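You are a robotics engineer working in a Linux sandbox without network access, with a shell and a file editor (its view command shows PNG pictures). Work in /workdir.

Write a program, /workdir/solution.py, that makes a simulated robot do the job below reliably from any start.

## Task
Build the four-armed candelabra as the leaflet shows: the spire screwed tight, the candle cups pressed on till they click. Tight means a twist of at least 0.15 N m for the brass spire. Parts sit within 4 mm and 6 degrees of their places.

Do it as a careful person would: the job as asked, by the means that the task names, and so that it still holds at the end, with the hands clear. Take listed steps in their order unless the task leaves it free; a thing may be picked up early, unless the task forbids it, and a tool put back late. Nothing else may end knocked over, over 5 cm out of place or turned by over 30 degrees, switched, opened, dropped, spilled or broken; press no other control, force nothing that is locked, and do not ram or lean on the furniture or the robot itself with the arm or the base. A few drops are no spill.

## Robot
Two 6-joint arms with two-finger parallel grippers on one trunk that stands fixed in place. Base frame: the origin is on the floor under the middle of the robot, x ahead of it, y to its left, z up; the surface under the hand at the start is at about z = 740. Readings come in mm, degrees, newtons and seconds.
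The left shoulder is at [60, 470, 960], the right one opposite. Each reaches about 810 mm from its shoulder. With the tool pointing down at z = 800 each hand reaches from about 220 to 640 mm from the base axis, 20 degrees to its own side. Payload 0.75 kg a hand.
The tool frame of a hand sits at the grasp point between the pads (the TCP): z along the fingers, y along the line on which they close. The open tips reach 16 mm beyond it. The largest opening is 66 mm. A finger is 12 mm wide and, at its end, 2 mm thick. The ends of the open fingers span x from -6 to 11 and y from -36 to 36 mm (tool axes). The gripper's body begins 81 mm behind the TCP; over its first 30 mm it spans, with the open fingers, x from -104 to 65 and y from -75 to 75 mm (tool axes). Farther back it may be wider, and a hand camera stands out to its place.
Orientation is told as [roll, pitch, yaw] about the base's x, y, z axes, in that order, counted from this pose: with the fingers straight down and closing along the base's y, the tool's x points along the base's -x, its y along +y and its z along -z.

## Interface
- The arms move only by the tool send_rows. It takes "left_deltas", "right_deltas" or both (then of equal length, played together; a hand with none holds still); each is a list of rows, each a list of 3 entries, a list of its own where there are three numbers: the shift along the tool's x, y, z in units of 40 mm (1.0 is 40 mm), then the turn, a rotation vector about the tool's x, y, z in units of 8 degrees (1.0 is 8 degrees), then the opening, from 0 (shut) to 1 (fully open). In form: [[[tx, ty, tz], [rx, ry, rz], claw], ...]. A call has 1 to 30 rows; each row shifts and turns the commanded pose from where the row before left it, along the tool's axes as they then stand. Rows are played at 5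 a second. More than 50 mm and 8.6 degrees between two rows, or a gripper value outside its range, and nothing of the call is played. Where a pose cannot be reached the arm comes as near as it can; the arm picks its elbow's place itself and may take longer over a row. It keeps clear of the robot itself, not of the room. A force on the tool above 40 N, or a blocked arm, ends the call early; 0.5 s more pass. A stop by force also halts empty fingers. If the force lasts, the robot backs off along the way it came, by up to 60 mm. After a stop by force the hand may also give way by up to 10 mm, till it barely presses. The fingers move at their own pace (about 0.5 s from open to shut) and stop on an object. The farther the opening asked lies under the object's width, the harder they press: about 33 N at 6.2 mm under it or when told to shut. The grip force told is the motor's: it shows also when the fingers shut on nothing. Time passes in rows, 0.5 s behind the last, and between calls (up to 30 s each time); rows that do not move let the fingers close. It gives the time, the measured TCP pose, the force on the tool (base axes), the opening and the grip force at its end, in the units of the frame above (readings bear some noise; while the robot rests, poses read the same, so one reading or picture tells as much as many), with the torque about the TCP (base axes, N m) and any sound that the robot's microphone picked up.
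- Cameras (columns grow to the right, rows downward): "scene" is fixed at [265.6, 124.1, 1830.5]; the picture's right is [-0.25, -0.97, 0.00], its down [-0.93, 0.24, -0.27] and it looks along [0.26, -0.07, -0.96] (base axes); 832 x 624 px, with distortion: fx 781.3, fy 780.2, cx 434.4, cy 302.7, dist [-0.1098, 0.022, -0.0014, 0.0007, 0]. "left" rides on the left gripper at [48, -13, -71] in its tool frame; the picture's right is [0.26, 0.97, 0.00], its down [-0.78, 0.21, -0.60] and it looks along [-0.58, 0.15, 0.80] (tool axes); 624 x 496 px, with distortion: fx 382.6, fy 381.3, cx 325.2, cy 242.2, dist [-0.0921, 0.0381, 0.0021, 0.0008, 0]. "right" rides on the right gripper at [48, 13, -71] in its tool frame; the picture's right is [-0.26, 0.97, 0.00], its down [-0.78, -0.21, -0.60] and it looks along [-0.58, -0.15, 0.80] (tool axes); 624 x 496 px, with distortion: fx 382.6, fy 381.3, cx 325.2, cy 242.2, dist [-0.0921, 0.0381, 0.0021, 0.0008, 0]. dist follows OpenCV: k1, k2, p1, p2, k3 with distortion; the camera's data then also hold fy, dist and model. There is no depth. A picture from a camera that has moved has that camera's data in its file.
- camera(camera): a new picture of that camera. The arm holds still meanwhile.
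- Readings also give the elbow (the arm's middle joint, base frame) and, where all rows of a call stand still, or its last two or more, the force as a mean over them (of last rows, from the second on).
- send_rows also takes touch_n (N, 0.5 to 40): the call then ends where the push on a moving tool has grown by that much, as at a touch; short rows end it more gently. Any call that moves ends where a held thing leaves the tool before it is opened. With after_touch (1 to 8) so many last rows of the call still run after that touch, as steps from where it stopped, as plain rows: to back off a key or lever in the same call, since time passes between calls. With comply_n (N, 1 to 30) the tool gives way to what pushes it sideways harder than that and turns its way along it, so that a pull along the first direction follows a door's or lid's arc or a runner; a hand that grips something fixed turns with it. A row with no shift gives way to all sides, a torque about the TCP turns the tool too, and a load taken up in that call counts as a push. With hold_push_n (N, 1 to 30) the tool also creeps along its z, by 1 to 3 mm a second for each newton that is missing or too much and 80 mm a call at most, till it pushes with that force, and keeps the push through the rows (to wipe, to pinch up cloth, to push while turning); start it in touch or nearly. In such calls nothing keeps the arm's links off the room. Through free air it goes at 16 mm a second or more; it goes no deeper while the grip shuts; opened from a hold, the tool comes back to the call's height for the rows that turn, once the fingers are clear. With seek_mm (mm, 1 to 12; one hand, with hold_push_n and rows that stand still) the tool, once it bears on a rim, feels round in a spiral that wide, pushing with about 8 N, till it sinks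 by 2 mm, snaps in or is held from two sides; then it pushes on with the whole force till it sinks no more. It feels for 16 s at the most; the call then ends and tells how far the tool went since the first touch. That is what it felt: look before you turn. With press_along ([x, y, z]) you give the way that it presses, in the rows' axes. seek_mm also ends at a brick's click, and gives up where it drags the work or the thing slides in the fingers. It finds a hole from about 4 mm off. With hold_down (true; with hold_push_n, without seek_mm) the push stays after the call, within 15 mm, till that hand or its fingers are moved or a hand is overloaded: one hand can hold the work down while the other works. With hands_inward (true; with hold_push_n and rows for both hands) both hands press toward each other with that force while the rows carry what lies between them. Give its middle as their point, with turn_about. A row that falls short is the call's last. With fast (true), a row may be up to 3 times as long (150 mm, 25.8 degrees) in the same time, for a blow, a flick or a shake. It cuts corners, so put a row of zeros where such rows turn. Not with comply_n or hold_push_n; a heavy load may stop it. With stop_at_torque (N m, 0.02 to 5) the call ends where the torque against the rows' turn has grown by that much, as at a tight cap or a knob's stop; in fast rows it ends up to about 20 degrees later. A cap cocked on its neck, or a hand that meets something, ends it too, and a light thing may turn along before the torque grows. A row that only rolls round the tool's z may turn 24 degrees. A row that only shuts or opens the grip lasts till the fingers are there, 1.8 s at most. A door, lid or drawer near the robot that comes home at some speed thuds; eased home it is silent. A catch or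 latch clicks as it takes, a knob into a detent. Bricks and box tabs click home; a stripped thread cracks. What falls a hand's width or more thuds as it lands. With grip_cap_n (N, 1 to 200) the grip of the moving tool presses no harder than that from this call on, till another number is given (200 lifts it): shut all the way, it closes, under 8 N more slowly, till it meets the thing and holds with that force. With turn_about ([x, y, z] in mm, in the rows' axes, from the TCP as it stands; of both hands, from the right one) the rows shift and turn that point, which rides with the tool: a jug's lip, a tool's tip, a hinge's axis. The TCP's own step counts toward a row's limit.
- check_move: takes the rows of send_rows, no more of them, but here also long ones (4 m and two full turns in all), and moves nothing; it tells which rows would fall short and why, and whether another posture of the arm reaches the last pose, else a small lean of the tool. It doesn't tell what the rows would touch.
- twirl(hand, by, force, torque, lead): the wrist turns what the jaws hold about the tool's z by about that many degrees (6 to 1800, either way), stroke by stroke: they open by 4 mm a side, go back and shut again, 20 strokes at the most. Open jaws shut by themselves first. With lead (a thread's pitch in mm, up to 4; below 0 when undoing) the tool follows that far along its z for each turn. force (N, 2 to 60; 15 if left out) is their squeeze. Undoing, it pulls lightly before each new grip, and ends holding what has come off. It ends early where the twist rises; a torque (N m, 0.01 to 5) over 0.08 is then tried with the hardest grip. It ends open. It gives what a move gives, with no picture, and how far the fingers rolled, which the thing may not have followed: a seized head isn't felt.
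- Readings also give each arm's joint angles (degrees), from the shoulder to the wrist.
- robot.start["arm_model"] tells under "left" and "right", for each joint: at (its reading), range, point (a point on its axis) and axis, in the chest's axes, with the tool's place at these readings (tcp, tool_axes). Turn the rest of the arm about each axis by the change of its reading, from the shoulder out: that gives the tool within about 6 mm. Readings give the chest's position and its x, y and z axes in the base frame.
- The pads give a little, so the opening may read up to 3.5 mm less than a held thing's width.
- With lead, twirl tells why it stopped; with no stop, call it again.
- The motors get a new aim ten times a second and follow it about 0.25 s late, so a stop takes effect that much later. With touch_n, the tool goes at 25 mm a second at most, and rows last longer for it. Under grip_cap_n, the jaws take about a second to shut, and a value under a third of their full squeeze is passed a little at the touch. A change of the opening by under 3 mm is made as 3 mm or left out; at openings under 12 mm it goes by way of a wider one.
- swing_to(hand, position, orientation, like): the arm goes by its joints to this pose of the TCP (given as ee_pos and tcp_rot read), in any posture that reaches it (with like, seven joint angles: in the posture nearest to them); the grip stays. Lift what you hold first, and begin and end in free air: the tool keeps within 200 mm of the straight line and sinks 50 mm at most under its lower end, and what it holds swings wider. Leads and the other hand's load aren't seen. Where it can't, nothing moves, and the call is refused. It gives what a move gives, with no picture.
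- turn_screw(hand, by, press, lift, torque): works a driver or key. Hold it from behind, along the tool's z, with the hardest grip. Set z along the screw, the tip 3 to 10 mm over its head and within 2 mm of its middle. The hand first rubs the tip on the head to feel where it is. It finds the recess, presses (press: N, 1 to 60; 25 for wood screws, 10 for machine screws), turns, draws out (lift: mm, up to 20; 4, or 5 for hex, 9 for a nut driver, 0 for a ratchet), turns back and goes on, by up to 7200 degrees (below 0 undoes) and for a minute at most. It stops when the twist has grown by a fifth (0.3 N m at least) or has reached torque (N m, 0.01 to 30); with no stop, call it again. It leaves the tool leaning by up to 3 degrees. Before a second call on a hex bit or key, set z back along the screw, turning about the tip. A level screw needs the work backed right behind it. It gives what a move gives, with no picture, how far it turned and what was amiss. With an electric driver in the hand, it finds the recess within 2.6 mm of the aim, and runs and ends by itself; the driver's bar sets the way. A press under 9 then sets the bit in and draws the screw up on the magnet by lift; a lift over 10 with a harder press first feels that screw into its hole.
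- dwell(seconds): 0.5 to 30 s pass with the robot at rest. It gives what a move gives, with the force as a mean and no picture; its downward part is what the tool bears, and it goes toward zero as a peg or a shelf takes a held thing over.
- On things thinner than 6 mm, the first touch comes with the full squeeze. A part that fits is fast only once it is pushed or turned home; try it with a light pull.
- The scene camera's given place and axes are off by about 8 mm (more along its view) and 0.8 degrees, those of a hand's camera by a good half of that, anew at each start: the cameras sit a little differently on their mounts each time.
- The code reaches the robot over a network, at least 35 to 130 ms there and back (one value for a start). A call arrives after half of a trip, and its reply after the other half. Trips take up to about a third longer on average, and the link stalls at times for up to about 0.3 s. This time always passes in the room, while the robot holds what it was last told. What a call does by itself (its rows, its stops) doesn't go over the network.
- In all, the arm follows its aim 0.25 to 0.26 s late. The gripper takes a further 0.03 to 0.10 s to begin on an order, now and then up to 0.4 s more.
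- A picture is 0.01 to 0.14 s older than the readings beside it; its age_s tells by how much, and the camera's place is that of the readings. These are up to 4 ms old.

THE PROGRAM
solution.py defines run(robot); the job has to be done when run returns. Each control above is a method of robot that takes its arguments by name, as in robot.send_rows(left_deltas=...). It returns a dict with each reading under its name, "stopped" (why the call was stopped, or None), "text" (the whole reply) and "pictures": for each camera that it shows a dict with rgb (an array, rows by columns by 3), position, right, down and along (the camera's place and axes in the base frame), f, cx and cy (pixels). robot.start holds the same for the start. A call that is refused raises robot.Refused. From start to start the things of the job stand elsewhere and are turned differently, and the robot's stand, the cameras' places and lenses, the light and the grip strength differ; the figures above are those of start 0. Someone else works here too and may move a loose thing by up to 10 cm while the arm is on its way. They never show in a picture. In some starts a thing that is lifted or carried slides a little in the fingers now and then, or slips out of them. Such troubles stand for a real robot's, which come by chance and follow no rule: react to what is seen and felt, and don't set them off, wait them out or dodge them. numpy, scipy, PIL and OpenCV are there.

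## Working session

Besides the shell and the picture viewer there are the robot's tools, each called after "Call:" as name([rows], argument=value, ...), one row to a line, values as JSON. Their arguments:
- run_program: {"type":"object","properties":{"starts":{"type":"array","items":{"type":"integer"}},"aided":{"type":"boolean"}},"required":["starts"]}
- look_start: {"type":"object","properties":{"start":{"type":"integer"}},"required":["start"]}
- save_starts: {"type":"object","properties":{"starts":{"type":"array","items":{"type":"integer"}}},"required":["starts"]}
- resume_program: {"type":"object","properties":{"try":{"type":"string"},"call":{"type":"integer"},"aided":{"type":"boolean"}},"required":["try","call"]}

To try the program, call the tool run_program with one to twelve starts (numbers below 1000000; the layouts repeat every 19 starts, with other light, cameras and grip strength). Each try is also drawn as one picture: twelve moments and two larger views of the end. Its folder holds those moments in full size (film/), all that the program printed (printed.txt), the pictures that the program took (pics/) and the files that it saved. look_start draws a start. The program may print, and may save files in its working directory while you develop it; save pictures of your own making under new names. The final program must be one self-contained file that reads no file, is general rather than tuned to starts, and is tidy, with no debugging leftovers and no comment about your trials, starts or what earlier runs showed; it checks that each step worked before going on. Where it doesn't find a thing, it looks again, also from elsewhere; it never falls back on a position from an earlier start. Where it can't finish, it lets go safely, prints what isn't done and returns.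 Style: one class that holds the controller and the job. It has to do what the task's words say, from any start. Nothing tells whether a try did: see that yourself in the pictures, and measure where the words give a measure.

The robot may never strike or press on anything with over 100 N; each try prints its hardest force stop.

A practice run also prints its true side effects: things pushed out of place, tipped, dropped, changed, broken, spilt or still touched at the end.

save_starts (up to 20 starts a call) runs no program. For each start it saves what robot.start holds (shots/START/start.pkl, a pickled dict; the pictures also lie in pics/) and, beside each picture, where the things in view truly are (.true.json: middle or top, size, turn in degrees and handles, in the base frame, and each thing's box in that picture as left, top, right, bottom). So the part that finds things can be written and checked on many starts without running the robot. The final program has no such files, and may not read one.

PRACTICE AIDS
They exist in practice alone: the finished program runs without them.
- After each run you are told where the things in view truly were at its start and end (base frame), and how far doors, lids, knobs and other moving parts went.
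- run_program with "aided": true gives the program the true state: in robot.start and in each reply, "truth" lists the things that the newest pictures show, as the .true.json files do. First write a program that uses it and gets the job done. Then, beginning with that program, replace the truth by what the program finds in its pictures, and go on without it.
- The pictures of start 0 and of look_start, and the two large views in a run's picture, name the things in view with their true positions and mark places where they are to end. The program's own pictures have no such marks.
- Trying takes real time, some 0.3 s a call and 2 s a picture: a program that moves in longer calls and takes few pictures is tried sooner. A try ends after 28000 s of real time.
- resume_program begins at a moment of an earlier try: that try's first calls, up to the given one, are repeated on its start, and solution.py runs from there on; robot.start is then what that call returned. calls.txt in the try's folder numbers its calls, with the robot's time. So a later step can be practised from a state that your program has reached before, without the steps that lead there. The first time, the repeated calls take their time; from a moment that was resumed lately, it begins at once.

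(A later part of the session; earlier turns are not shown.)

```bash
cd /workdir && wc -l src/* && cat src/o_job.py
```

```text
   159 src/a_kin.py
   110 src/b_cam.py
    96 src/c_shape.py
    39 src/c_sparts.py
   218 src/d_fit.py
   235 src/e_find.py
   199 src/f_room.py
   249 src/m_ctl.py
   316 src/n_plan.py
   711 src/o_job.py
     4 src/z_run.py
  2336 total
    # ------------------------------------------------------------ going and looking

    def moved(self, hand, stopped):
        """Makes sure that a move has ended freely, with the load still in the hand."""
        arm = self.arms[hand]
        if arm.held and self.gap(hand) < 0.6 * arm.width - 2:
            part, arm.held, arm.load = arm.held, None, 0.0
            part.pose = rested(part.kind, self.tool(hand) @ arm.grip, self.tray)
            self.lose(part, "has slipped out")
        if stopped:
            self.doubt = EVERYTHING
            raise Trouble(f"the {hand} arm was stopped: {stopped}")

    def forget(self, part, doubt=SOMETHING):
        """Notes that a part has to be looked for."""
        part.sure, part.failures, self.doubt = False, part.failures + 1, max(self.doubt, doubt)
        if part is self.pending:
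            self.pending, self.built = None, self.built[:-1]

    def lose(self, part, how):
        self.forget(part)
        raise Trouble(f"the {part.kind} {how}")

    def go(self, hand, goal):
        """Takes the arm to a posture if there is a free way; tells whether there was."""
        path = self.route(hand, goal) if np.isfinite(goal).all() else None
        if path is not None:
            self.moved(hand, self.sweep(hand, path))
        return path is not None

    def park(self, hand):
        return np.abs(self.joints(hand) - PARK).max() < 0.1 or self.go(hand, PARK)

    def travel(self, hand, tool):
        if not self.go(hand, inverse(hand, tool)) and not (self.park(OTHER[hand]) and self.go(hand, inverse(hand, tool))):
            raise Trouble(f"the {hand} arm has no free way")

    def look(self, hand, points, eyes=(), **wishes):
        """A view of the points from another side than from these eyes; an empty list if none can be had."""
        for q in self.viewpoints(hand, points, eyes, **wishes):
            if self.go(hand, q):
                return [self.snap(hand)]
        return []

    def eye(self, hand, tool):
        return (tool @ self.mount(hand))[:3, 3]

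    def survey(self):
        """Pictures of the whole table from all cameras."""
        views = []
        for hand in HANDS:
            self.park(OTHER[hand])
            for q in SURVEY[spare_room(self.room(), hand, SURVEY, OPEN, COARSE_PROBES) > 14]:
                views += [self.snap(hand)] if self.go(hand, q) else []
            self.park(hand)
        return [self.snap("scene")] + views

    def look_around(self, place):
        """Pictures of a place on the table from all sides that can be reached."""
        views, points = [], place + lattice([-40, 0, 40], [-40, 0, 40], [10])
        for hand in HANDS:
            self.park(OTHER[hand])
            for _ in range(3):
                views += self.look(hand, points, [v.pose[:3, 3] for v in views], ranges=(270, 340), heights=(35, 50, 65, 80))
            self.park(hand)
        return [self.snap("scene")] + views

    # ------------------------------------------------------------ knowing where things are

    def missing(self):
        return {kind: count - sum(p.kind == kind and p.sure for p in self.parts) for kind, count in COUNT.items()}

    def metal(self, views, low=TABLE_LOW, high=TABLE_HIGH):
        """The volume of metal that the views show, without the leaflet's print."""
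        volume = metal_volume(views, low, high)
        cells = np.argwhere(volume)
        x, y, z = carry(invert(self.leaflet), low + cells * CELL).T
        volume[tuple(cells[(x > 0.57 * z - 4) & (np.abs(y) < 230) | (over_floor(self.tray, low + cells * CELL) < -1)].T)] = 0
        return volume

    def search_seats(self, views):
        """Looks whether a lost part of the kind that is due has ended on its seat."""
        for part in [p for p in self.parts if not p.sure and p.hand and p.kind in SEATS and p.kind == self.due()]:
            heights, cover = np.arange(PROUD.get(part.kind, 0), SEATS[part.kind][2], 8), cover_of(self.standing())
            for seat in [] if self.pending else self.open_seats(part.kind):
                seen = max((judge(part.kind, seat @ shift(0, 0, z), views, cover, self.tray, (5, 3, 2)) for z in heights),
                           key=lambda p: p.merit)
                miss = step_between(nearest_like(part.kind, seat, seen.pose), seen.pose)
                if seen.merit > 0.62 and norm(miss[:2]) < 5 and norm(miss[3:5]) < 0.2:
                    part.pose, part.sure = seen.pose, True
                    self.await_check(part, invert(self.built[0].pose) @ nearest_like(part.kind, seat, seen.pose))
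                    break

    def search(self, views, least=LEAST_MERIT, low=TABLE_LOW, high=TABLE_HIGH):
        """Looks for the parts whose places are not known. Returns the place of most of the metal that is left over."""
        self.search_seats(views)
        volume, known = self.metal(views, low, high), self.standing()
        for found in find_parts(views, self.missing(), volume, low, known, self.tray, least):
            missed = [p for p in self.parts if p.kind == found.kind and not p.sure]
            if missed:
                part = min(missed, key=lambda p: norm(p.pose[:3, 3] - found.pose[:3, 3]))
                part.pose, part.sure = found.pose, True
            else:
                self.parts.append(SimpleNamespace(kind=found.kind, pose=found.pose, sure=True, failures=0, hand=None,
                                                  fast=found.kind not in PROUD))
        rest = ndimage.uniform_filter(np.abs(volume).sum(2), 15)
        return np.r_[low[:2] + CELL * np.array(np.unravel_index(rest.argmax(), rest.shape)), TABLE]

    def search_near(self, place, least):
        reach = np.array([140, 140, 200])
        self.search(self.look_around(place), least, np.maximum(TABLE_LOW, place - reach), np.minimum(TABLE_HIGH, place + reach))

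    def search_all(self, views):
        """Searches the whole table, and looks more closely wherever metal is left over while a part is missing."""
        for least in (0.7, 0.62, LEAST_MERIT):
            place = self.search(views, least)
            if not any(self.missing().values()):
                break
            views += self.look_around(place)
        else:
            self.search(views)

    def place_tray(self, views):
        self.tray = find_tray(views)
        self.furniture, self.rack.pose = furniture(self.tray, self.leaflet), self.tray @ RACK_PLACE

    def take_stock(self):
        """Finds lost parts near where they were; failing that, checks everything against new views of the table."""
        for part in [p for p in self.parts if not p.sure] * (self.doubt == SOMETHING):
            if not part.sure:
                self.search_near(part.pose[:3, 3], 0.75)
        if self.doubt == EVERYTHING or not all(p.sure for p in self.parts):
            views = self.survey()
            self.place_tray(views)
            if self.built:
                self.find_work(views)
            for part in self.loose():
                seen = judge(part.kind, part.pose, views, cover_of(self.standing(part)), self.tray, (5, 3, 2))
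                part.pose, part.sure = seen.pose, seen.merit > 0.7
            self.search_all(views)
        self.parts, self.doubt = [p for p in self.parts if p.sure], NOTHING

    def refit(self, part, views):
        """Fits a loose part to new views; returns by how many mm it was off. It counts as lost if they don't show it."""
        cover, before = cover_of(self.standing(part)), part.pose
        fits = [judge(part.kind, before, views, cover, self.tray, spans, 220) for spans in ((3, 2, 1.5), (9, 7, 5, 3, 2, 1.5))]
        best = max(fits, key=lambda p: p.merit)
        best = max([best] + [judge(part.kind, pose, views, cover, self.tray, (3, 2, 1.5), 220) for pose in look_alikes(best)[1:]],
                   key=lambda p: p.merit * (1.03 if p is best else 1))
        if min(best.merit, judge(part.kind, best.pose, views[-1:], cover, self.tray, (1.5,), 400).merit) < LEAST_MERIT / 2:
            self.lose(part, "is not where it was")
        part.pose = nearest_like(part.kind, best.pose, before)
        return norm(carry(part.pose, SHAPES[part.kind].inner) - carry(before, SHAPES[part.kind].inner)).max()

    def follow_work(self, views, parts, others=()):
        """Fits upright parts that hang together to new views; returns the views as the fit has placed their cameras."""
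        shape, pose = joint_shape(parts), facing(self.tray[:3, 2], parts[0].pose[:3, 0], parts[0].pose[:3, 3])
        still, pushed = (fit([belief(shape, pose, (4, 4, 1.5, 0.004, 0.004, 0.02), pose), *map(copy, others)], views, spans,
                             cover_of([]), [0.2] + [1.5] * (len(views) - 1), 400) for spans in ((3, 2, 2), (9, 6, 3, 2)))
        work = pushed if pushed.support > 1.1 * still.support else still
        if work.support < LEAST_SUPPORT:
            self.doubt = EVERYTHING
            raise Trouble(f"the {parts[0].kind} is not where it was")
        move_together(parts, work.pose)
        return work.views

    def find_work(self, views):
        """Finds the candelabra in views of the whole table, wherever it has been moved."""
        foot, shape = self.built[0].pose, joint_shape(self.built)
        places = [p[:2, 3] - foot[:2, 3] for p in propose("foot", self.metal(views), TABLE_LOW, 1)]
        guesses = [foot] + [shift(*place, 0) @ foot @ turn(2, yaw) for place in places for yaw in rad(np.arange(0, 360, 15))]
        fits = [fit([belief(shape, pose, (6, 6, 1.5, 0.004, 0.004, 0.1), pose)], best_views(views, shape, pose, 6), (10, 6, 3, 2),
                    cover_of([])) for pose in guesses]
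        move_together(self.built, max(fits, key=lambda b: b.support * (1.25 if b is fits[0] else 1)).pose)

    def held_belief(self, hand, slip=np.zeros(6)):
        """Where the held part is; it can slide along the pads and turn, most easily about the line on which they close."""
        arm, pads = self.arms[hand], shift(PAD_MIDDLE, 0, 8)
        pivot = self.tool(hand) @ pads
        return belief(SHAPES[arm.held.kind], pivot @ nudged(np.eye(4), slip) @ invert(pads) @ arm.grip, GRIP_SPREAD, pivot)

    def regard(self, hand, views):
        """Finds how the held part sits in the fingers, where it may have slid or swung; returns by how many mm."""
        arm, cover, before = self.arms[hand], cover_of(self.standing()), self.arms[hand].grip
        slips = [np.zeros(6), *self.chance.normal(size=(20, 6)) * GRIP_SPREAD * ([2.5, 1, 2.5, 1, 3.5, 1] if arm.firm else [3, 3, 3, 7, 4, 7])]
        fits = [fit([self.held_belief(hand, slip)], views, (7, 5, 3, 2, 1.5), cover, [0.2] + [1.5] * (len(views) - 1)) for slip in slips]
        best = max(fits, key=lambda b: b.support * min(1, b.count / (fits[0].count + 1)) * (1.25 if b is fits[0] else 1))
        arm.held.pose = best.pose
        arm.grip, points = invert(self.tool(hand)) @ best.pose, best.shape.inner
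        return norm(carry(nearest_like(arm.held.kind, arm.grip, before), points) - carry(before, points)).max()

    def inspect(self, hand):
        """Looks how the held part sits, from the side too if it seems to have moved far; returns by how many mm."""
        arm, views = self.arms[hand], [self.snap(hand)]
        before, slip = arm.grip, self.regard(hand, views)
        if slip > 6:
            views += self.look(OTHER[hand], carry(arm.held.pose, SHAPES[arm.held.kind].inner), [views[0].pose[:3, 3]])
            arm.grip = before
            slip = self.regard(hand, views)
        return slip

    def check_slip(self, hand, slip):
        if slip > 6:
            raise Trouble(f"the {self.arms[hand].held.kind} has shifted in the fingers")

    # ------------------------------------------------------------ taking and setting down

    def grip(self, hand, opening):
        arm = self.arms[hand]
        arm.opening = opening
        return self.play(hand, self.rows_to(hand, [arm.command] * 4))

    def take(self, part, move, plan):
        """Looks at a part, planning anew if it lies otherwise than thought, and grips it. Returns the hand."""
        views, shape = [], SHAPES[part.kind]
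        for _ in range(4):
            hand, hover = move.hand, part.pose @ move.grasp @ shift(0, 0, -HOVER)
            self.park(OTHER[hand])
            views = views or self.look(hand, carry(part.pose, shape.inner), [self.eye(hand, hover)])
            self.travel(hand, hover)
            views.append(self.snap(hand))
            if self.refit(part, views) < 2.5:
                break
            move = plan()
            if not move:
                raise Trouble(f"the {part.kind} cannot be taken as it lies")
        else:
            self.lose(part, "does not lie still")
        self.close_on(part, move)
        return hand

    def close_on(self, part, move):
        """Moves in on a part from just before it, and grips it as planned."""
        hand, arm, tool = move.hand, self.arms[move.hand], part.pose @ move.grasp
        arm.grip, arm.firm, arm.opening, arm.release = invert(move.grasp), move.firm, move.opening, move.opening
        self.moved(hand, self.glide(hand, tool @ shift(0, 0, -24)))
        self.settle(hand, tool @ shift(0, 0, -24), 1.5, 1)
        self.moved(hand, self.glide(hand, tool, 6, free=False))
        self.grip(hand, 0)
        if not (0.7 if arm.firm else 0.5) * move.width - 1 < self.gap(hand) < move.width + 3.5:
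            self.grip(hand, arm.release)
            self.glide(hand, tool @ shift(0, 0, -HOVER))
            self.lose(part, "was missed by the fingers")
        arm.held, arm.load, arm.width, part.hand = part, MASS[part.kind], min(move.width, self.gap(hand) + 3), hand

    def lift(self, hand):
        self.moved(hand, self.glide(hand, shift(0, 0, LIFT) @ self.tool(hand), 7, free=False))
        self.inspect(hand)

    def let_go(self, hand):
        """Opens the fingers and draws them back."""
        arm = self.arms[hand]
        part, tool = arm.held, self.tool(hand)
        part.pose, arm.held, arm.load = tool @ arm.grip, None, 0.0
        self.relax(hand)
        self.grip(hand, arm.release)
        self.moved(hand, self.glide(hand, tool @ shift(0, 0, -HOVER), 7, free=False))

    def set_down(self, hand, pose):
        """Sets the held part down in this pose, on the table or in the rack."""
        arm = self.arms[hand]
        part = arm.held
        if part.kind == "arm" and pose[2, 2] > 0.99 and norm(pose[:2, 3] - self.rack.pose[:2, 3]) < 80:
            self.put_on(hand, pose, TENON, [self.rack])
            return self.let_go(hand)
        self.travel(hand, shift(0, 0, LIFT - 10) @ pose @ invert(arm.grip))
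        self.check_slip(hand, self.inspect(hand))
        tool = nearest_like(part.kind, pose, part.pose) @ invert(arm.grip)
< truncated lines 282-460 >
..."the {part.kind} does not go on")

    def twist(self, hand):
        """The torque that is read against a clockwise roll of the tool, friction included."""
        return -np.dot(self.reply[hand + "_ft_torque"], self.tool(hand)[:3, 2])

    def screw(self, hand, goal):
        """Turns the spire, which the hand holds on the rod's tip, stroke by stroke till it is tight.

        Long strokes run it down till the twist rises. Short ones then tighten it as far as the pads hold."""
        arm, friction, snug, firm = self.arms[hand], [], False, 0
        height, spire = np.clip(self.height_over(hand, goal)[2], 0, THREAD), arm.held
        spire.pose, arm.held, arm.load = goal @ shift(0, 0, height), None, 0.0
        try:
            self.park(OTHER[hand])
            for stroke in range(24):
                start, twists = SIDE[hand] * arm.q[5], []
                for step in range(1, 5) if snug else ():
                    self.roll(hand, start + rad(3.5) * step)
                    twists.append(self.twist(hand) - np.mean(friction))
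                snug = np.mean(twists[1:]) > TIGHT / 2 if snug else bool(self.roll(hand, STROKE, 11, stop_at_torque=0.12))
                firm += bool(twists) and np.sort(twists)[-2] > TIGHT + 0.02
                height = max(0, height - (SIDE[hand] * arm.q[5] - start) / (2 * np.pi) * PITCH)
                self.relax(hand)
                self.grip(hand, SPIRE_OPENING)
                if firm == 3:
                    break
                self.moved(hand, self.roll(hand, rad(7) * (stroke % 3) - STROKE))
                friction.append(-self.twist(hand))
                self.anchor(hand)
                spire.pose = self.seats("spire")[0] @ shift(0, 0, height)
                self.follow_work([self.snap(hand)], self.built)
                tool = nearest_like("spire", spire.pose @ shift(0, 0, 19.5 - height) @ turn(0, np.pi), self.tool(hand))
                self.settle(hand, tool @ shift(-2 * snug, 0, 0), 0.7)
                self.relax(hand)
                self.grip(hand, 0)
                if self.gap(hand) < 14:
                    break
        finally:
            spire.fast, arm.grip = firm > 0, invert(self.tool(hand)) @ spire.pose
            self.grip(hand, SPIRE_OPENING)
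            self.glide(hand, self.tool(hand) @ shift(0, 0, -HOVER - 12), 7, free=False)

    def await_check(self, part, seat):
        """Counts a part as built in at this pose on the foot, till a look tells whether it is home."""
        self.pending, part.seat, part.tries = part, seat, 0
        self.built.append(part)

    def release(self, hand, goal):
        return self.screw(hand, goal) if self.arms[hand].held.kind == "spire" else self.let_go(hand)

    def install(self, hand, goal, slide):
        seat = invert(self.built[0].pose) @ goal
        goal = self.put_on(hand, goal, slide, self.built)
        self.await_check(self.arms[hand].held, seat)
        self.release(hand, goal)

    def measure_seat(self, part, views):
        """Fits the part that was put on last. Returns how far over its seat it is, which is infinite if it isn't there."""
        shape, hosts, spread = SHAPES[part.kind], self.built[:-1], (1.5, 1.5, 4, 0.04, 0.04, 0.04)
        views = self.follow_work(views, hosts, [belief(shape, part.pose, spread)])
        home = hosts[0].pose @ part.seat
        guesses = [part.pose, home, facing(home[:3, 2], part.pose[:3, 0], home[:3, 3])]
        seen = max((fit([belief(shape, pose, spread)], views, (6, 4, 3, 2), cover_of(hosts), budget=300) for pose in guesses),
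                   key=lambda b: b.support)
        there = seen.support > LEAST_SUPPORT and filled(shape, seen.pose, seen.views, cover_of(hosts), PAINT[part.kind]) > 0.5
        part.pose = seen.pose
        return abs((invert(home) @ seen.pose)[2, 3]) if there else np.inf

    def rework(self, part, goal):
        """Takes hold of a part on its seat again, by the grasp that is best there, and drives it home."""
        move = self.plan_move(part, goal[None], 10, regrasp=False)
        if move:
            self.park(OTHER[move.hand])
            self.travel(move.hand, part.pose @ move.grasp @ shift(0, 0, -HOVER))
            self.close_on(part, move)
            try:
                self.drive_home(move.hand, nearest_like(part.kind, goal, part.pose), SEATS[part.kind][2])
            finally:
                if self.arms[move.hand].held:
                    self.release(move.hand, goal)

    def secure(self, part):
        """Sees whether the part that was put on last is home and fast. If not, takes hold of it again to make it so."""
        hand, arm = part.hand, self.arms[part.hand]
        hover = part.pose @ invert(arm.grip) @ shift(0, 0, -HOVER)
        if norm(self.tool(hand)[:3, 3] - hover[:3, 3]) > 30:
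            self.travel(hand, hover)
        views = [self.snap(hand), self.snap(OTHER[hand])]
        off = self.measure_seat(part, views)
        if off > 2.5:
            points = carry(part.pose, SHAPES[part.kind].inner)
            views += self.look(OTHER[hand], points, [v.pose[:3, 3] for v in views], heights=(8, 20, 35))
            off = self.measure_seat(part, views)
        clicked, goal = part.kind == "cup" and part.fast, self.built[0].pose @ part.seat
        if off == np.inf and not clicked:
            self.lose(part, "has not stayed on its seat")
        part.fast |= part.kind == "cup" and part.tries > 0 and off < 2.5
        if not (clicked or part.fast and off < 2.5 or part.tries == 3):
            part.tries += 1
            return self.rework(part, goal)
        self.faults += [f"the {part.kind} sits {off:.0f} mm off its seat"] * int(off > 4 and not clicked)
        seat = nearest_like(part.kind, min(self.seats(part.kind), key=lambda s: norm(s[:3, 3] - goal[:3, 3])), part.pose)
        spin = step_between(seat, part.pose)[3:] * dict(arm=[1, 1, 1], hub=[0, 0, 1]).get(part.kind, 0)
        part.pose, self.pending = nudged(seat, np.r_[0, 0, 0, spin]), None

    # ------------------------------------------------------------ the steps

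    def loose(self, *kinds):
        """The parts, of these kinds or of any, that are yet to be built in and whose places are known."""
        return [p for p in self.standing(self.rack, *self.built) if p.sure and p.kind in (kinds or COUNT)]

    def seats(self, kind):
        host, seats, _ = SEATS[kind]
        return [p.pose @ seat for p in self.built if p.kind == host for seat in seats]

    def open_seats(self, kind):
        """The seats that wait for a part of this kind, the farthest from the side where such parts lie first."""
        seats = [s for s in self.seats(kind) if all(p.kind != kind or norm(p.pose[:2, 3] - s[:2, 3]) > 15 for p in self.built)]
        return sorted(seats, key=lambda seat: -remoteness(kind, seat))

    def covered(self, part):
        """Whether another part lies on this one."""
        others = [shape_obstacle(SHAPES[p.kind], p.pose) for p in self.loose() if p is not part]
        rising = carry(shift(0, 0, np.arange(8, LIFT, 3)) @ part.pose, SHAPES[part.kind].cloud[:, :3])
        return np.sum(distances(others, rising).min(0) < 1) > 12

    def free_up(self, parts):
        """Takes up one of these parts, or else a neighbour, by whatever grasp there is, or brings it into better reach."""
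        def apart(a, b):
            return distance_to_shape(SHAPES[a.kind], a.pose, carry(b.pose, SHAPES[b.kind].cloud[:, :3])).min()
        near = [p for p in self.loose() if p.kind != "foot" and any(p is not q and apart(p, q) < FAR for q in parts)]
        for part in sorted([p for p in parts if p.kind != "foot"] + near, key=lambda p: 2 * self.covered(p) + p.failures // 3):
            def plan():
                ways = [rough for rough in (False, True) if self.plan_take(part, self.room(part), rough)]
                return next(filter(None, (self.plan_aside(part, rough) for rough in ways)), None)
            move, far, awkward = plan(), is_far(part), not self.plan_take(part, self.furniture)
            if awkward and (not move or far and part.failures % 3 < 2) and self.push_nearer(part):
                return
            if awkward and far and (not move or part.failures > 2) and self.rake_nearer(part):
                return
            if move:
                part.failures += 1
                return self.lift(self.take(part, move, plan))
        self.doubt, self.patience = EVERYTHING, self.patience - PATIENCE // 4
        raise Trouble(f"no {parts[0].kind} can be taken")

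    def gather(self):
        """Brings a cup or pan that no grasp reaches nearer, while there is still a scroll arm to rake with; tells whether it did."""
        stranded = [p for p in self.loose("pan", "cup") if is_far(p) and p.failures < 3
                    and not any(self.plan_take(p, self.furniture, rough) for rough in (False, True))]
        return any(self.push_nearer(part) or self.rake_nearer(part) for part in stranded)

    def stand_foot(self):
        """Clears a way for the foot, which is too heavy to lift, and slides it to the site."""
        foot = self.loose("foot")[0]
        way, blockers = np.linspace(foot.pose[:2, 3], self.site[:2, 3], 12), []
        for part in self.loose(*SEATS):
            apart = norm(carry(part.pose, SHAPES[part.kind].cloud[:, :3])[:, None, :2] - way).min(0)
            blockers += [part] * int(part.failures < 3 and (apart[-1] < 105 or apart.min() < min(68, apart[0] - 3)))
        move = None if blockers else self.plan_drag(foot, self.site)
        if not move:
            return self.free_up(blockers or [foot])
        hand = self.take(foot, move, lambda: self.plan_drag(foot, self.site))
        arm = self.arms[hand]
        goal = nearest_like("foot", self.site, foot.pose) @ invert(arm.grip)
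        try:
            self.moved(hand, self.glide(hand, goal, 6, free=False))
            behind = step_between(self.tool(hand), goal) * [1, 1, 0, 0, 0, 0]
            self.moved(hand, self.glide(hand, nudged(goal, np.clip(behind, -30, 30)), 6, free=False))
        finally:
            if arm.held:
                self.let_go(hand)
        views = [self.snap(hand)]
        views += self.look(OTHER[hand], carry(foot.pose, SHAPES["foot"].inner), [views[0].pose[:3, 3]], ranges=(250, 300))
        seen = fit([belief(SHAPES["foot"], foot.pose, (8, 8, 5, 0.1, 0.1, 0.02), foot.pose)], views, (14, 9, 5, 3, 2),
                   cover_of(self.standing(foot)), [0.2] + [1.5] * (len(views) - 1), 400)
        if seen.support < LEAST_SUPPORT:
            self.lose(foot, "is not where it was left")
        foot.pose, foot.failures = seen.pose, foot.failures + 1
        off = step_between(nearest_like("foot", self.site, foot.pose), foot.pose)
        if norm(off[3:5]) < rad(3) and (norm(off[:2]) < 18 and abs(off[5]) < rad(15) or foot.failures > 3):
            foot.pose = facing(self.site[:3, 2], foot.pose[:3, 0], foot.pose[:3, 3])
            self.built.append(foot)

    def fetch(self, kind, rise):
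        """Takes up a part of this kind for the next seat: one that is easy to bring there, and harder to bring elsewhere."""
        parts, seats = [p for p in self.loose(kind) if not self.covered(p)], self.open_seats(kind)
        for least, seat in product((-12, -26), seats):
            best, move, part = -np.inf, None, None
            for regrasp in (False, True):
                for candidate in parts:
                    bonus = remoteness(kind, candidate.pose) / 70
                    better = self.plan_move(candidate, seat[None], rise, max(best - bonus, least), regrasp)
                    best, move, part = (better.score + bonus, better, candidate) if better else (best, move, part)
            if move:
                return self.lift(self.take(part, move, lambda: self.plan_move(part, seat[None], rise)))
        return self.free_up(self.loose(kind))

    def deliver(self, hand, slide):
        """Brings the held part to a seat, or to a place where it can be taken better."""
        part = self.arms[hand].held
        for seat in self.open_seats(part.kind):
            move = self.plan_move(part, seat[None], slide + 12)
            if move:
                return self.set_down(hand, move.end) if move.goal is None else self.install(hand, move.end, slide)
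        return self.put_aside(hand)

    def advance(self):
        """Does the next thing that brings the job nearer to its end."""
        hand, kind = next((hand for hand in HANDS if self.arms[hand].held), None), self.due()
        if self.site is None:
            self.get_ready()
        elif hand and (self.doubt or self.arms[hand].held.kind != kind):
            self.put_aside(hand)
        elif hand:
            self.deliver(hand, SEATS[kind][2])
        elif self.doubt:
            self.take_stock()
        elif self.pending:
            self.secure(self.pending)
        elif not self.loose(kind):
            self.doubt, self.patience = EVERYTHING, self.patience - PATIENCE // 3
        elif kind == "foot":
            self.stand_foot()
        elif kind != "arm" or not self.gather():
            self.fetch(kind, SEATS[kind][2] + 12)

    def get_ready(self):
        """Calibrates the robot and finds the tray, the leaflet and the parts."""
        for hand in HANDS:
            self.moved(hand, self.sweep(hand, [PARK]))
        views = self.survey()
        self.leaflet, self.rack = find_leaflet(self.calibrate(views).marks), SimpleNamespace(kind="rack", sure=True)
        self.place_tray(views)
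        place = (self.tray @ shift(-TRAY_HALF[0] - 88, 10 - self.tray[1, 3], 0))[:3, 3]
        self.parts, self.site = [self.rack], facing(self.tray[:3, 2], np.array([1.0, 0, 0]), place)
        self.search_all(views)

    def to_do(self):
        """How many parts of each kind are yet to be built in, in the leaflet's order."""
        left = {kind: count - sum(p.kind == kind and p is not self.pending for p in self.built) for kind, count in COUNT.items()}
        return {kind: count for kind, count in left.items() if count}

    def due(self):
        return next(iter(self.to_do()), None)

    def attempt(self, step, *arguments):
        try:
            step(*arguments)
        except (Trouble, ValueError, self.robot.Refused) as trouble:
            print(trouble)

    def build(self):
        """Does the whole job, and tells what is left undone if it cannot."""
        while self.due() and self.patience > 0:
            before = self.to_do()
            self.attempt(self.advance)
            self.patience = self.patience - 1 if self.to_do() == before else PATIENCE
        for hand in HANDS:
            for _ in range(3):
                self.attempt(self.put_aside if self.arms[hand].held else self.park, hand)
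        self.faults += [f"{count} x {kind} not built in" for kind, count in self.to_do().items()]
        self.faults += [f"the {p.kind} is not fast" for p in self.built if not p.fast]
        print("Not done: " + "; ".join(self.faults) if self.faults else "The candelabra is built.")
```

```bash
cd /workdir && cat src/m_ctl.py
```

```text
# ---------------------------------------------------------------- the controller and the job

PARK = rad([0, -20, 100, 0, 80, 0])
SURVEY = rad([[21, -6, 103, 10, 92, 12], [-16, -18, 131, 78, 62, 68], [-8, 9, 90, 64, 40, 105],
              [10, 42, 39, 42, 84, 101], [43, 23, 74, 23, 40, 59], [35, 43, 29, -21, 81, -92],
              [44, 32, 49, -44, 104, -92], [76, 18, 84, -64, 77, -117], [65, 0, 114, -74, 86, -46]])
# Per arm: joint offsets, wrist backlash, then the camera's shift and turn on its mount.
ARM_SPREAD = np.r_[rad([2, 1.5, 1.5, 3, 2, 2, 0.15, 0.15]), [5.0] * 3, rad([0.4] * 3)]
SCENE_SPREAD = np.r_[[12.0] * 3, rad([1.0] * 3)]
# A joint rests off its command by sag (per N m of load) and, against its motion, by friction.
SAG = rad([0, 0.17, 0.15, 0.5, 0.7, 0.5])
COMPLIANCE = rad([0.72, 0.3, 0.28, 1.0, 1.2, 3.0])
FRICTION, LOAD_FRICTION = rad([0.26, 0.10, 0.13, 0.08, 0.08, 0.15]), rad([0, 0.096, 0.096, 0, 0, 0])
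# How far a held part may be from where it is thought to be, along and about the tool's axes.
GRIP_SPREAD = np.array([2, 0.5, 2, 0.04, 0.12, 0.04])
# How much is in doubt about where things are, and how many steps may pass without a part being built in.
NOTHING, SOMETHING, EVERYTHING, PATIENCE = 0, 1, 2, 30


class Trouble(Exception):
    """A step did not work out."""


class CandelabraBuilder:
    """Controls the two arms and builds the candelabra."""

    def __init__(self, robot):
        self.robot, self.reply = robot, robot.start
        self.arms = {}
        for hand in HANDS:
            q = read_joints(self.reply, hand)
            mount = invert(read_pose(self.reply, hand)) @ told_camera_pose(robot.start["pictures"][hand])
            self.arms[hand] = SimpleNamespace(
                q=q, command=q - SAG * gravity_torque(hand, q), mount=mount, errors=np.zeros(len(ARM_SPREAD)),
                lag=np.zeros((2, 6)), usual_lag=np.zeros((2, 6)), rows=np.inf, opening=OPEN, held=None, grip=None, load=0.0)
        self.scene_errors = np.zeros(6)
        self.casts, self.sample_views = dict.fromkeys(HANDS + ("scene",), (0.0, 0.0)), {}
        self.tray = self.leaflet = self.rack = self.site = self.pending = None
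        self.furniture, self.parts, self.built = [], [], []
        self.doubt, self.patience, self.faults = NOTHING, PATIENCE, []
        self.chance = np.random.default_rng(0)

    # ------------------------------------------------------------ readings

    def call(self, control, **arguments):
        self.reply = getattr(self.robot, control)(**arguments)
        self.listen(self.reply)
        for hand, arm in self.arms.items():
            arm.q = read_joints(self.reply, hand)
        return self.reply

    def listen(self, reply):
        """A click tells that the cup in the hand has gone home."""
        for arm in self.arms.values():
            if arm.held and arm.held.kind == "cup" and any(sound in str(reply.get("heard")) for sound in ("snap", "click")):
                arm.held.fast = True
        return reply

    def joint_error(self, hand, q, errors=None):
        """By how much the links lie off the motors' angles q."""
        errors = self.arms[hand].errors if errors is None else errors
        play = np.tanh(gravity_torque(hand, q) / 0.05) * np.r_[0, 0, 0, errors[6:8], 0]
        return errors[:6] + play

    def joints(self, hand):
        return self.arms[hand].q + self.joint_error(hand, self.arms[hand].q)

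    def tool(self, hand):
        return forward(hand, self.joints(hand))

    def mount(self, hand, errors=None):
        arm = self.arms[hand]
        return nudged(arm.mount, (arm.errors if errors is None else errors)[8:])

    def gap(self, hand):
        return self.reply[hand + "_finger_gap"]

    def snap(self, camera):
        """A new picture with its calibrated camera."""
        picture = self.listen(self.robot.camera(camera=camera))["pictures"][camera]
        lens = np.array([[picture["f"], 0, picture["cx"]], [0, picture["fy"], picture["cy"]], [0, 0, 1.0]])
        told = told_camera_pose(picture)
        if camera in HANDS:
            arm = self.arms[camera]
            crept = inverse(camera, told @ invert(arm.mount))
            arm.q = crept if np.abs(crept - arm.q).max() < rad(2) else arm.q
        view = SimpleNamespace(camera=camera, rgb=picture["rgb"], lens=lens, dist=np.array(picture["dist"], float), told=told,
                               motors={h: self.arms[h].q for h in HANDS}, gaps={h: self.gap(h) for h in HANDS}, maps=[])
        self.sample_views[camera] = view
        return self.locate(view)

    def locate(self, view):
        view.joints = {h: q + self.joint_error(h, q) for h, q in view.motors.items()}
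        view.tools = {h: forward(h, q) for h, q in view.joints.items()}
        view.pose = (nudged(view.told, self.scene_errors) if view.camera == "scene"
                     else view.tools[view.camera] @ self.mount(view.camera))
        view.cast = self.casts[view.camera]
        view.blocks = [b for h in HANDS for b in arm_blocks(h, view.joints[h], view.gaps[h])[:2 if h == view.camera else 8]]
        return view

    # ------------------------------------------------------------ motion

    def rest_error(self, hand, q, rising):
        """Where joints come to rest, from their command, after rising or falling to q."""
        torque, lag = gravity_torque(hand, q, self.arms[hand].load), self.arms[hand].lag
        friction = FRICTION + LOAD_FRICTION * np.abs(torque)
        return SAG * torque + np.where(rising, lag[1] - friction, lag[0] + friction)

    def rows_to(self, hand, commands):
        """Rows that take the commanded pose through these joint commands."""
        arm, rows = self.arms[hand], []
        for goal in commands:
            start, whole = arm.command, step_between(forward(hand, arm.command), forward(hand, goal))
            pieces = int(max(norm(whole[:3]) / 46, norm(whole[3:]) / rad(8.2))) + 1
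            poses = forward(hand, np.linspace(start, goal, pieces + 1))
            for a, b in zip(poses, poses[1:]):
                step = step_between(np.eye(4), invert(a) @ b)
                rows.append([(step[:3] / 40).tolist(), (step[3:] / rad(8)).tolist(), arm.opening / OPEN])
            arm.command = goal
        return rows

    def play(self, hand, rows, **options):
        """Plays rows. After a stop the command is taken anew from where the arm stands."""
        arm = self.arms[hand]
        arm.rows += len(rows)
        for first in range(0, len(rows), 30):
            stopped = self.call("send_rows", **{hand + "_deltas": rows[first:first + 30]}, **options)["stopped"]
            if stopped:
                arm.command = arm.q - SAG * gravity_torque(hand, arm.q, arm.load)
                arm.rows = self.arms[OTHER[hand]].rows = np.inf
                return stopped
        return None

    def anchor(self, hand):
        """Makes the robot's commanded pose the one reckoned here again, after a stop or after many rows."""
        arm = self.arms[hand]
        if arm.rows > 80 and not arm.held and np.minimum(arm.command - JOINT_MIN, JOINT_MAX - arm.command).min() > rad(8):
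            tool = forward(hand, arm.command)
            angles = Rotation.from_matrix(tool[:3, :3] @ FINGERS_DOWN).as_euler("xyz", degrees=True)
            with suppress(self.robot.Refused):
                reply = self.call("swing_to", hand=hand, position=tool[:3, 3].tolist(), orientation=angles.tolist(),
                                  like=np.insert(np.degrees(arm.command), 2, 0).tolist())
                arm.rows = np.inf if reply["stopped"] else 0

    def follow(self, hand, path, free=True, opening=None):
        """Takes the links through these joint angles, each joint led by its friction, and the fingers then to the opening."""
        arm = self.arms[hand]
        path = np.atleast_2d(path)
        path = path - self.joint_error(hand, path)
        at, error, commands = arm.q, arm.q - arm.command, []
        driven, rising = np.zeros(6, bool), np.zeros(6, bool)
        far = np.abs(path - arm.q).max(0) > rad(6)
        arm.lag = np.where(far, arm.usual_lag, arm.lag)
        for q in path:
            moves = np.abs(q - at) > rad([0.015, 0.015, 0.02, 0.05, 0.04, 0.12])
            rising, driven = np.where(moves, q > at, rising), driven | moves
            error, at = np.where(driven, self.rest_error(hand, q, rising), error), np.where(moves, q, at)
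            commands.append(at - error)
        rows = self.rows_to(hand, commands)
        arm.opening = opening or arm.opening
        stopped = self.play(hand, rows + self.rows_to(hand, commands[-1:] * 2))
        if free and not stopped:
            surprise = np.where(driven, np.clip(arm.q - at, -rad(0.8), rad(0.8)), 0)
            side = (rising.astype(int), np.arange(6))
            arm.lag[side] += 0.5 * surprise
            arm.usual_lag[side] += 0.3 * far * (arm.lag[side] - arm.usual_lag[side])
        return stopped

    def glide(self, hand, goal, pace=12.0, free=True):
        """Moves the tool along a straight line, by pace mm a row."""
        start = self.tool(hand)
        step = step_between(start, goal)
        count = int(max(norm(step[:3]) / pace, norm(step[3:]) / rad(5))) + 1
        path = inverse(hand, np.array([nudged(start, step * i / count) for i in range(1, count + 1)]))
        if not np.isfinite(path).all() or np.abs(np.diff(path, axis=0, prepend=[self.joints(hand)])).max() > 0.6:
            raise Trouble("a straight move is out of reach")
        return self.follow(hand, path, free)

    def relax(self, hand):
        """Takes the strain off the joints, so that the arm neither creeps nor springs away."""
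        arm = self.arms[hand]
        neutral = (self.rest_error(hand, arm.q, True) + self.rest_error(hand, arm.q, False)) / 2
        self.play(hand, self.rows_to(hand, [arm.q - neutral]))

    def push(self, hand, tool, force):
        """Sets the command so far beyond this pose of the tool that the fingertips press there with this force (N, base axes)."""
        q = inverse(hand, tool)
        q -= self.joint_error(hand, q)
        torque = jacobian(hand, q)[:3].T @ force / 1000
        rising, falling = self.rest_error(hand, q, True), self.rest_error(hand, q, False)
        command = q - (rising + falling + (rising - falling) * np.tanh(torque / 0.3)) / 2 + COMPLIANCE * torque
        return self.play(hand, self.rows_to(hand, [*np.linspace(self.arms[hand].command, command, 4)[1:], command, command]))

    def roll(self, hand, angle, pace=23.0, **options):
        """Rolls the tool round its z till the last joint has this angle, by pace degrees a row."""
        arm = self.arms[hand]
        change = np.degrees(angle - SIDE[hand] * arm.command[5])
        count = int(abs(change) / pace) + 1
        arm.command = np.r_[arm.command[:5], SIDE[hand] * angle]
        rows = [[[0, 0, 0], [0, 0, by / 8], arm.opening / OPEN] for by in [change / count] * count + [0, 0]]
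        return self.play(hand, rows, **options)

    def settle(self, hand, goal, within=1.0, tries=3):
        """Corrects the tool till it is that near to the goal; returns how near it came."""
        for attempt in range(tries + 1):
            step = step_between(self.tool(hand), goal)
            miss = max(norm(step[:3]), 40 * norm(step[3:]))
            if miss < within or attempt == tries or self.glide(hand, goal):
                return miss

    def sweep(self, hand, corners):
        """Goes by the joints through these postures, easing in and out. An empty hand opens at the end."""
        self.anchor(hand)
        route = np.vstack([self.joints(hand), corners])
        fine = np.concatenate([np.linspace(a, b, 40, endpoint=False) for a, b in zip(route, route[1:])] + [route[-1:]])
        poses = forward(hand, fine)
        steps = np.array([step_between(a, b) for a, b in zip(poses, poses[1:])])
        cost = np.max([norm(steps[:, :3]) / 42, norm(steps[:, 3:]) / rad(7.8),
                       np.abs(np.diff(fine, axis=0)).max(1) / rad(9)], 0)
        along = np.r_[0, np.cumsum(cost + 1e-9)]
        ease = min(0.45, along[-1] / 3)
        marks = np.r_[np.linspace(ease, along[-1] - ease, int(along[-1] - 2 * ease) + 2), along[-1]]
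        path = np.column_stack([np.interp(marks, along, fine[:, j]) for j in range(6)])
        return self.follow(hand, path, opening=None if self.arms[hand].held else OPEN)

    # ------------------------------------------------------------ calibration

    def calibrate(self, views):
        """Finds the joints' offsets and the cameras' true places from marks that the views share."""
        size = len(ARM_SPREAD)
        share = {"left": slice(0, size), "right": slice(size, 2 * size), "scene": slice(2 * size, None)}

        def camera_at(view, errors):
            if view.camera == "scene":
                return nudged(view.told, errors)
            hand, q = view.camera, view.motors[view.camera]
            return forward(hand, q + self.joint_error(hand, q, errors)) @ self.mount(hand, errors)

        result = adjust_bundle(views, lambda errors: np.array([camera_at(v, errors[share[v.camera]]) for v in views]),
                               np.r_[ARM_SPREAD, ARM_SPREAD, SCENE_SPREAD])
        for hand in HANDS:
            self.arms[hand].errors = result.errors[share[hand]]
        self.scene_errors = result.errors[share["scene"]]
        self.casts = {camera: colour_cast([v for v in views if v.camera == camera]) for camera in share}
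        for view in views:
            self.locate(view)
        return result
```

```bash
cd /workdir && sed -n 278,465p src/o_job.py
```

```text
            raise Trouble(f"the {part.kind} cannot be set down")
        self.set_down(hand, move.end)
        if not move.steady:
            self.forget(part)

    def shove(self, part, hand, tool, slide):
        """Comes down behind a part and pushes it along the table, till the stroke ends or the part jams."""
        self.moved(hand, self.glide(hand, shift(0, 0, 28) @ tool))
        self.settle(hand, shift(0, 0, 28) @ tool, 1.5, 1)
        self.forget(part, EVERYTHING)
        for share in np.linspace(0, 1, int(norm(slide) / 25) + 2):
            goal = shift(*share * slide) @ tool
            self.moved(hand, self.glide(hand, goal, 6, free=False))
            if norm(self.tool(hand)[:3, 3] - goal[:3, 3]) > 10:
                break
        part.pose = shift(*share * slide) @ part.pose
        self.moved(hand, self.glide(hand, shift(0, 0, HOVER) @ self.tool(hand), 7, free=False))

    def push_nearer(self, part):
        """Pushes a part toward a shoulder with the fingertips; tells whether there was a way to."""
        stroke = self.plan_push(part)
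        if stroke:
            hand, tool, slide = stroke
            self.park(OTHER[hand])
            self.travel(hand, shift(0, 0, HOVER) @ tool)
            self.grip(hand, PUSHING_GAP)
            self.shove(part, hand, tool, slide)
        return bool(stroke)

    def rake_nearer(self, part):
        """Sweeps a part beyond the fingers' reach toward a shoulder with a scroll arm; tells whether there was a way to."""
        move = self.plan_rake(part, [p for p in self.loose("arm") if p is not part and not self.covered(p)])
        if not move:
            return False
        rake = move.rake
        hand = self.take(rake, move, lambda: self.plan_rake(part, [rake]))
        self.lift(hand)
        move = self.plan_rake(part, [rake])
        if not move:
            raise Trouble(f"the scroll arm, as it is held, does not reach behind the {part.kind}")
        self.travel(hand, shift(0, 0, HOVER) @ move.end @ move.grasp)
        self.check_slip(hand, self.inspect(hand))
        self.shove(part, hand, move.end @ invert(self.arms[hand].grip), move.slide)
        return True

    # ------------------------------------------------------------ putting a part on its seat

    def sight(self, hand, seat, slide, hosts):
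        """Measures the held part and the mouth of its seat (a pose on the first host) with both hands' cameras.

        Returns the goal: the seat as it lies to the hand."""
        arm, views = self.arms[hand], [self.snap(hand), self.snap(OTHER[hand])]
        self.check_slip(hand, self.regard(hand, views))
        held = self.held_belief(hand)
        self.follow_work(views, hosts, [held])
        frame, cover = hosts[0].pose, cover_of(self.standing())
        mouth = seat @ shift(0, 0, 0 if arm.held.kind == "arm" else slide)
        shape = solid([cropped(moved(SHAPES[p.kind], invert(frame) @ p.pose), mouth[:3, 3], MOUTH_RANGE) for p in hosts],
                      rod=hosts[0].kind == "foot")
        near = belief(shape, frame, (2, 2, 1.5, 0.015, 0.015, 0.015), frame @ mouth)
        fit([near, held], views, (5, 3, 2, 1.5, 1), cover[norm(cover - near.pivot[:3, 3]) > MOUTH_RANGE + 6], [0.2, 1.5], 300)
        arm.grip = invert(self.tool(hand)) @ held.pose
        return near.pose @ seat if SHAPES[arm.held.kind].folds else nearest_like(arm.held.kind, near.pose @ seat, held.pose)

    def height_over(self, hand, goal):
        """Where the held part's leading end is, in the axes of its goal."""
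        arm = self.arms[hand]
        end = shift(0, 0, -TENON * (arm.held.kind == "arm"))
        return (invert(goal @ end) @ self.tool(hand) @ arm.grip @ end)[:3, 3]

    def watch(self, hand, goal, slide, eyes):
        """Brings the other hand's camera to where it sees the seat's mouth, from another side than these eyes."""
        arm, helper = self.arms[hand], OTHER[hand]
        way = goal @ shift(0, 0, np.linspace(0, slide, 4)) @ invert(arm.grip)
        blocks = [b for tool in [*way, way[0] @ shift(0, 0, -HOVER)] for b in arm_blocks(hand, inverse(hand, tool), OPEN)[:7]]
        mouth = carry(goal, lattice([-5, 5], [-5, 5], np.array([-3, 4, 11]) + (0 if arm.held.kind == "arm" else slide)))
        places = self.viewpoints(helper, mouth, eyes + [self.eye(hand, self.tool(hand))] * 2, heights=(8, 20, 35),
                                 avoid=[block_obstacle(*b) for b in blocks if np.isfinite(b[1]).all()])
        any(self.go(helper, q) for q in places)
        eyes.append(self.eye(helper, self.tool(helper)))

    def enter(self, hand, seat, slide, hosts):
        """Pecks lightly at the seat's mouth with the held part; returns the goal, and whether the part is seen to be in."""
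        arm = self.arms[hand]
        for peck in range(3):
            for _ in range(3):
                goal = self.sight(hand, seat, slide, hosts)
                near = norm(self.height_over(hand, goal) - [0, 0, slide + 4.5]) < 3
                self.settle(hand, goal @ shift(0, 0, slide + 4.5) @ invert(arm.grip))
                self.moved(hand, None)
                if near:
                    break
            aside = self.chance.normal(size=2) * 0.3 * peck
            self.moved(hand, self.glide(hand, goal @ shift(*aside, slide - PECK) @ invert(arm.grip), 3, free=False))
            goal = self.sight(hand, seat, slide, hosts)
            x, y, z = self.height_over(hand, goal)
            if z < slide - min(PECK, slide - PROUD.get(arm.held.kind, 0)) / 2 and np.hypot(x, y) < 3.5:
                return goal, True
            self.withdraw(hand, goal, slide + 5)
        return goal, False

    def withdraw(self, hand, goal, height):
        """Draws the held part up along its seat's axis, to this height at least."""
        rise = max(height - self.height_over(hand, goal)[2], 4)
        self.moved(hand, self.glide(hand, shift(*rise * goal[:3, 2]) @ self.tool(hand), 6, free=False))

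    def slide_on(self, hand, goal, slide):
        """Lowers the held part along its seat's axis, feeling about where it catches."""
        arm, caught = self.arms[hand], 0
        proud = PROUD.get(arm.held.kind, 0)
        while caught < 9:
            height = self.height_over(hand, goal)[2]
            aim = max(height - (5 if caught else 9 if height > slide - 22 else 36), proud - 3)
            angle, reach = 2.4 * caught, np.interp(caught, [1, 2, 8], [0, 1, 2.2])
            twist = rad(dict(hub=1.8, arm=0.7).get(arm.held.kind, 0) * caught) * (-1) ** caught
            target = goal @ shift(reach * np.cos(angle), reach * np.sin(angle), aim) @ turn(2, twist)
            self.moved(hand, self.glide(hand, target @ invert(arm.grip), 3 if height - aim < 10 else 6, free=False))
            reached = self.height_over(hand, goal)[2]
            if reached < proud + max(2.5, slide / 10) and aim < proud + 1:
                break
            caught = caught + 1 if reached > aim + 2.5 else 0

    def press(self, hand, goal):
        """Presses the held cup down, harder and harder, till it clicks or gives way."""
        arm = self.arms[hand]
        for force in range(7, 22, 3):
            tool = goal @ shift(0, 0, PROUD["cup"] - 3) @ invert(arm.grip)
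            stopped, (x, y, z) = self.push(hand, tool, -force * goal[:3, 2]), self.height_over(hand, goal)
            if stopped or arm.held.fast or np.hypot(x, y) > 6 or z < -9:
                break
        self.relax(hand)

    def is_on(self, hand, goal, slide):
        """Whether the held part is so far down its seat that it stays there when it is let go."""
        part = self.arms[hand].held
        if part.kind == "cup" and part.fast:
            return True
        self.regard(hand, [self.snap(hand), self.snap(OTHER[hand])])
        x, y, z = self.height_over(hand, goal)
        return np.hypot(x, y) < 8 and z < max(0.4 * slide, min(slide - 1, 15))

    def drive_home(self, hand, goal, slide):
        """Takes the held part down its seat, and a cup on till it clicks."""
        self.slide_on(hand, goal, slide)
        if not self.arms[hand].held.fast and self.arms[hand].held.kind == "cup":
            self.press(hand, goal)

    def put_on(self, hand, goal, slide, hosts):
        """Slides the held part onto its seat, while the other hand watches from the side. Returns where it went."""
        arm, seat, eyes = self.arms[hand], invert(hosts[0].pose) @ goal, []
        part = arm.held
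        self.park(OTHER[hand])
        self.travel(hand, goal @ shift(0, 0, slide + 12) @ invert(arm.grip))
        try:
            for _ in range(2):
                self.watch(hand, goal, slide, eyes)
                goal, entered = self.enter(hand, seat, slide, hosts)
                if entered:
                    self.drive_home(hand, goal, slide)
                    if self.is_on(hand, goal, slide):
                        return goal
                self.withdraw(hand, goal, slide + 12)
        except Trouble:
            if arm.held and self.is_on(hand, goal, slide):
                return goal
            if arm.held:
                self.withdraw(hand, goal, slide + 16)
            raise
        part.failures, arm.firm = part.failures + 1, False
        raise Trouble(f"the {part.kind} does not go on")

    def twist(self, hand):
        """The torque that is read against a clockwise roll of the tool, friction included."""
        return -np.dot(self.reply[hand + "_ft_torque"], self.tool(hand)[:3, 2])

    def screw(self, hand, goal):
        """Turns the spire, which the hand holds on the rod's tip, stroke by stroke till it is tight.

        Long strokes run it down till the twist rises. Short ones then tighten it as far as the pads hold."""
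        arm, friction, snug, firm = self.arms[hand], [], False, 0
        height, spire = np.clip(self.height_over(hand, goal)[2], 0, THREAD), arm.held
        spire.pose, arm.held, arm.load = goal @ shift(0, 0, height), None, 0.0
        try:
            self.park(OTHER[hand])
            for stroke in range(24):
                start, twists = SIDE[hand] * arm.q[5], []
                for step in range(1, 5) if snug else ():
                    self.roll(hand, start + rad(3.5) * step)
```

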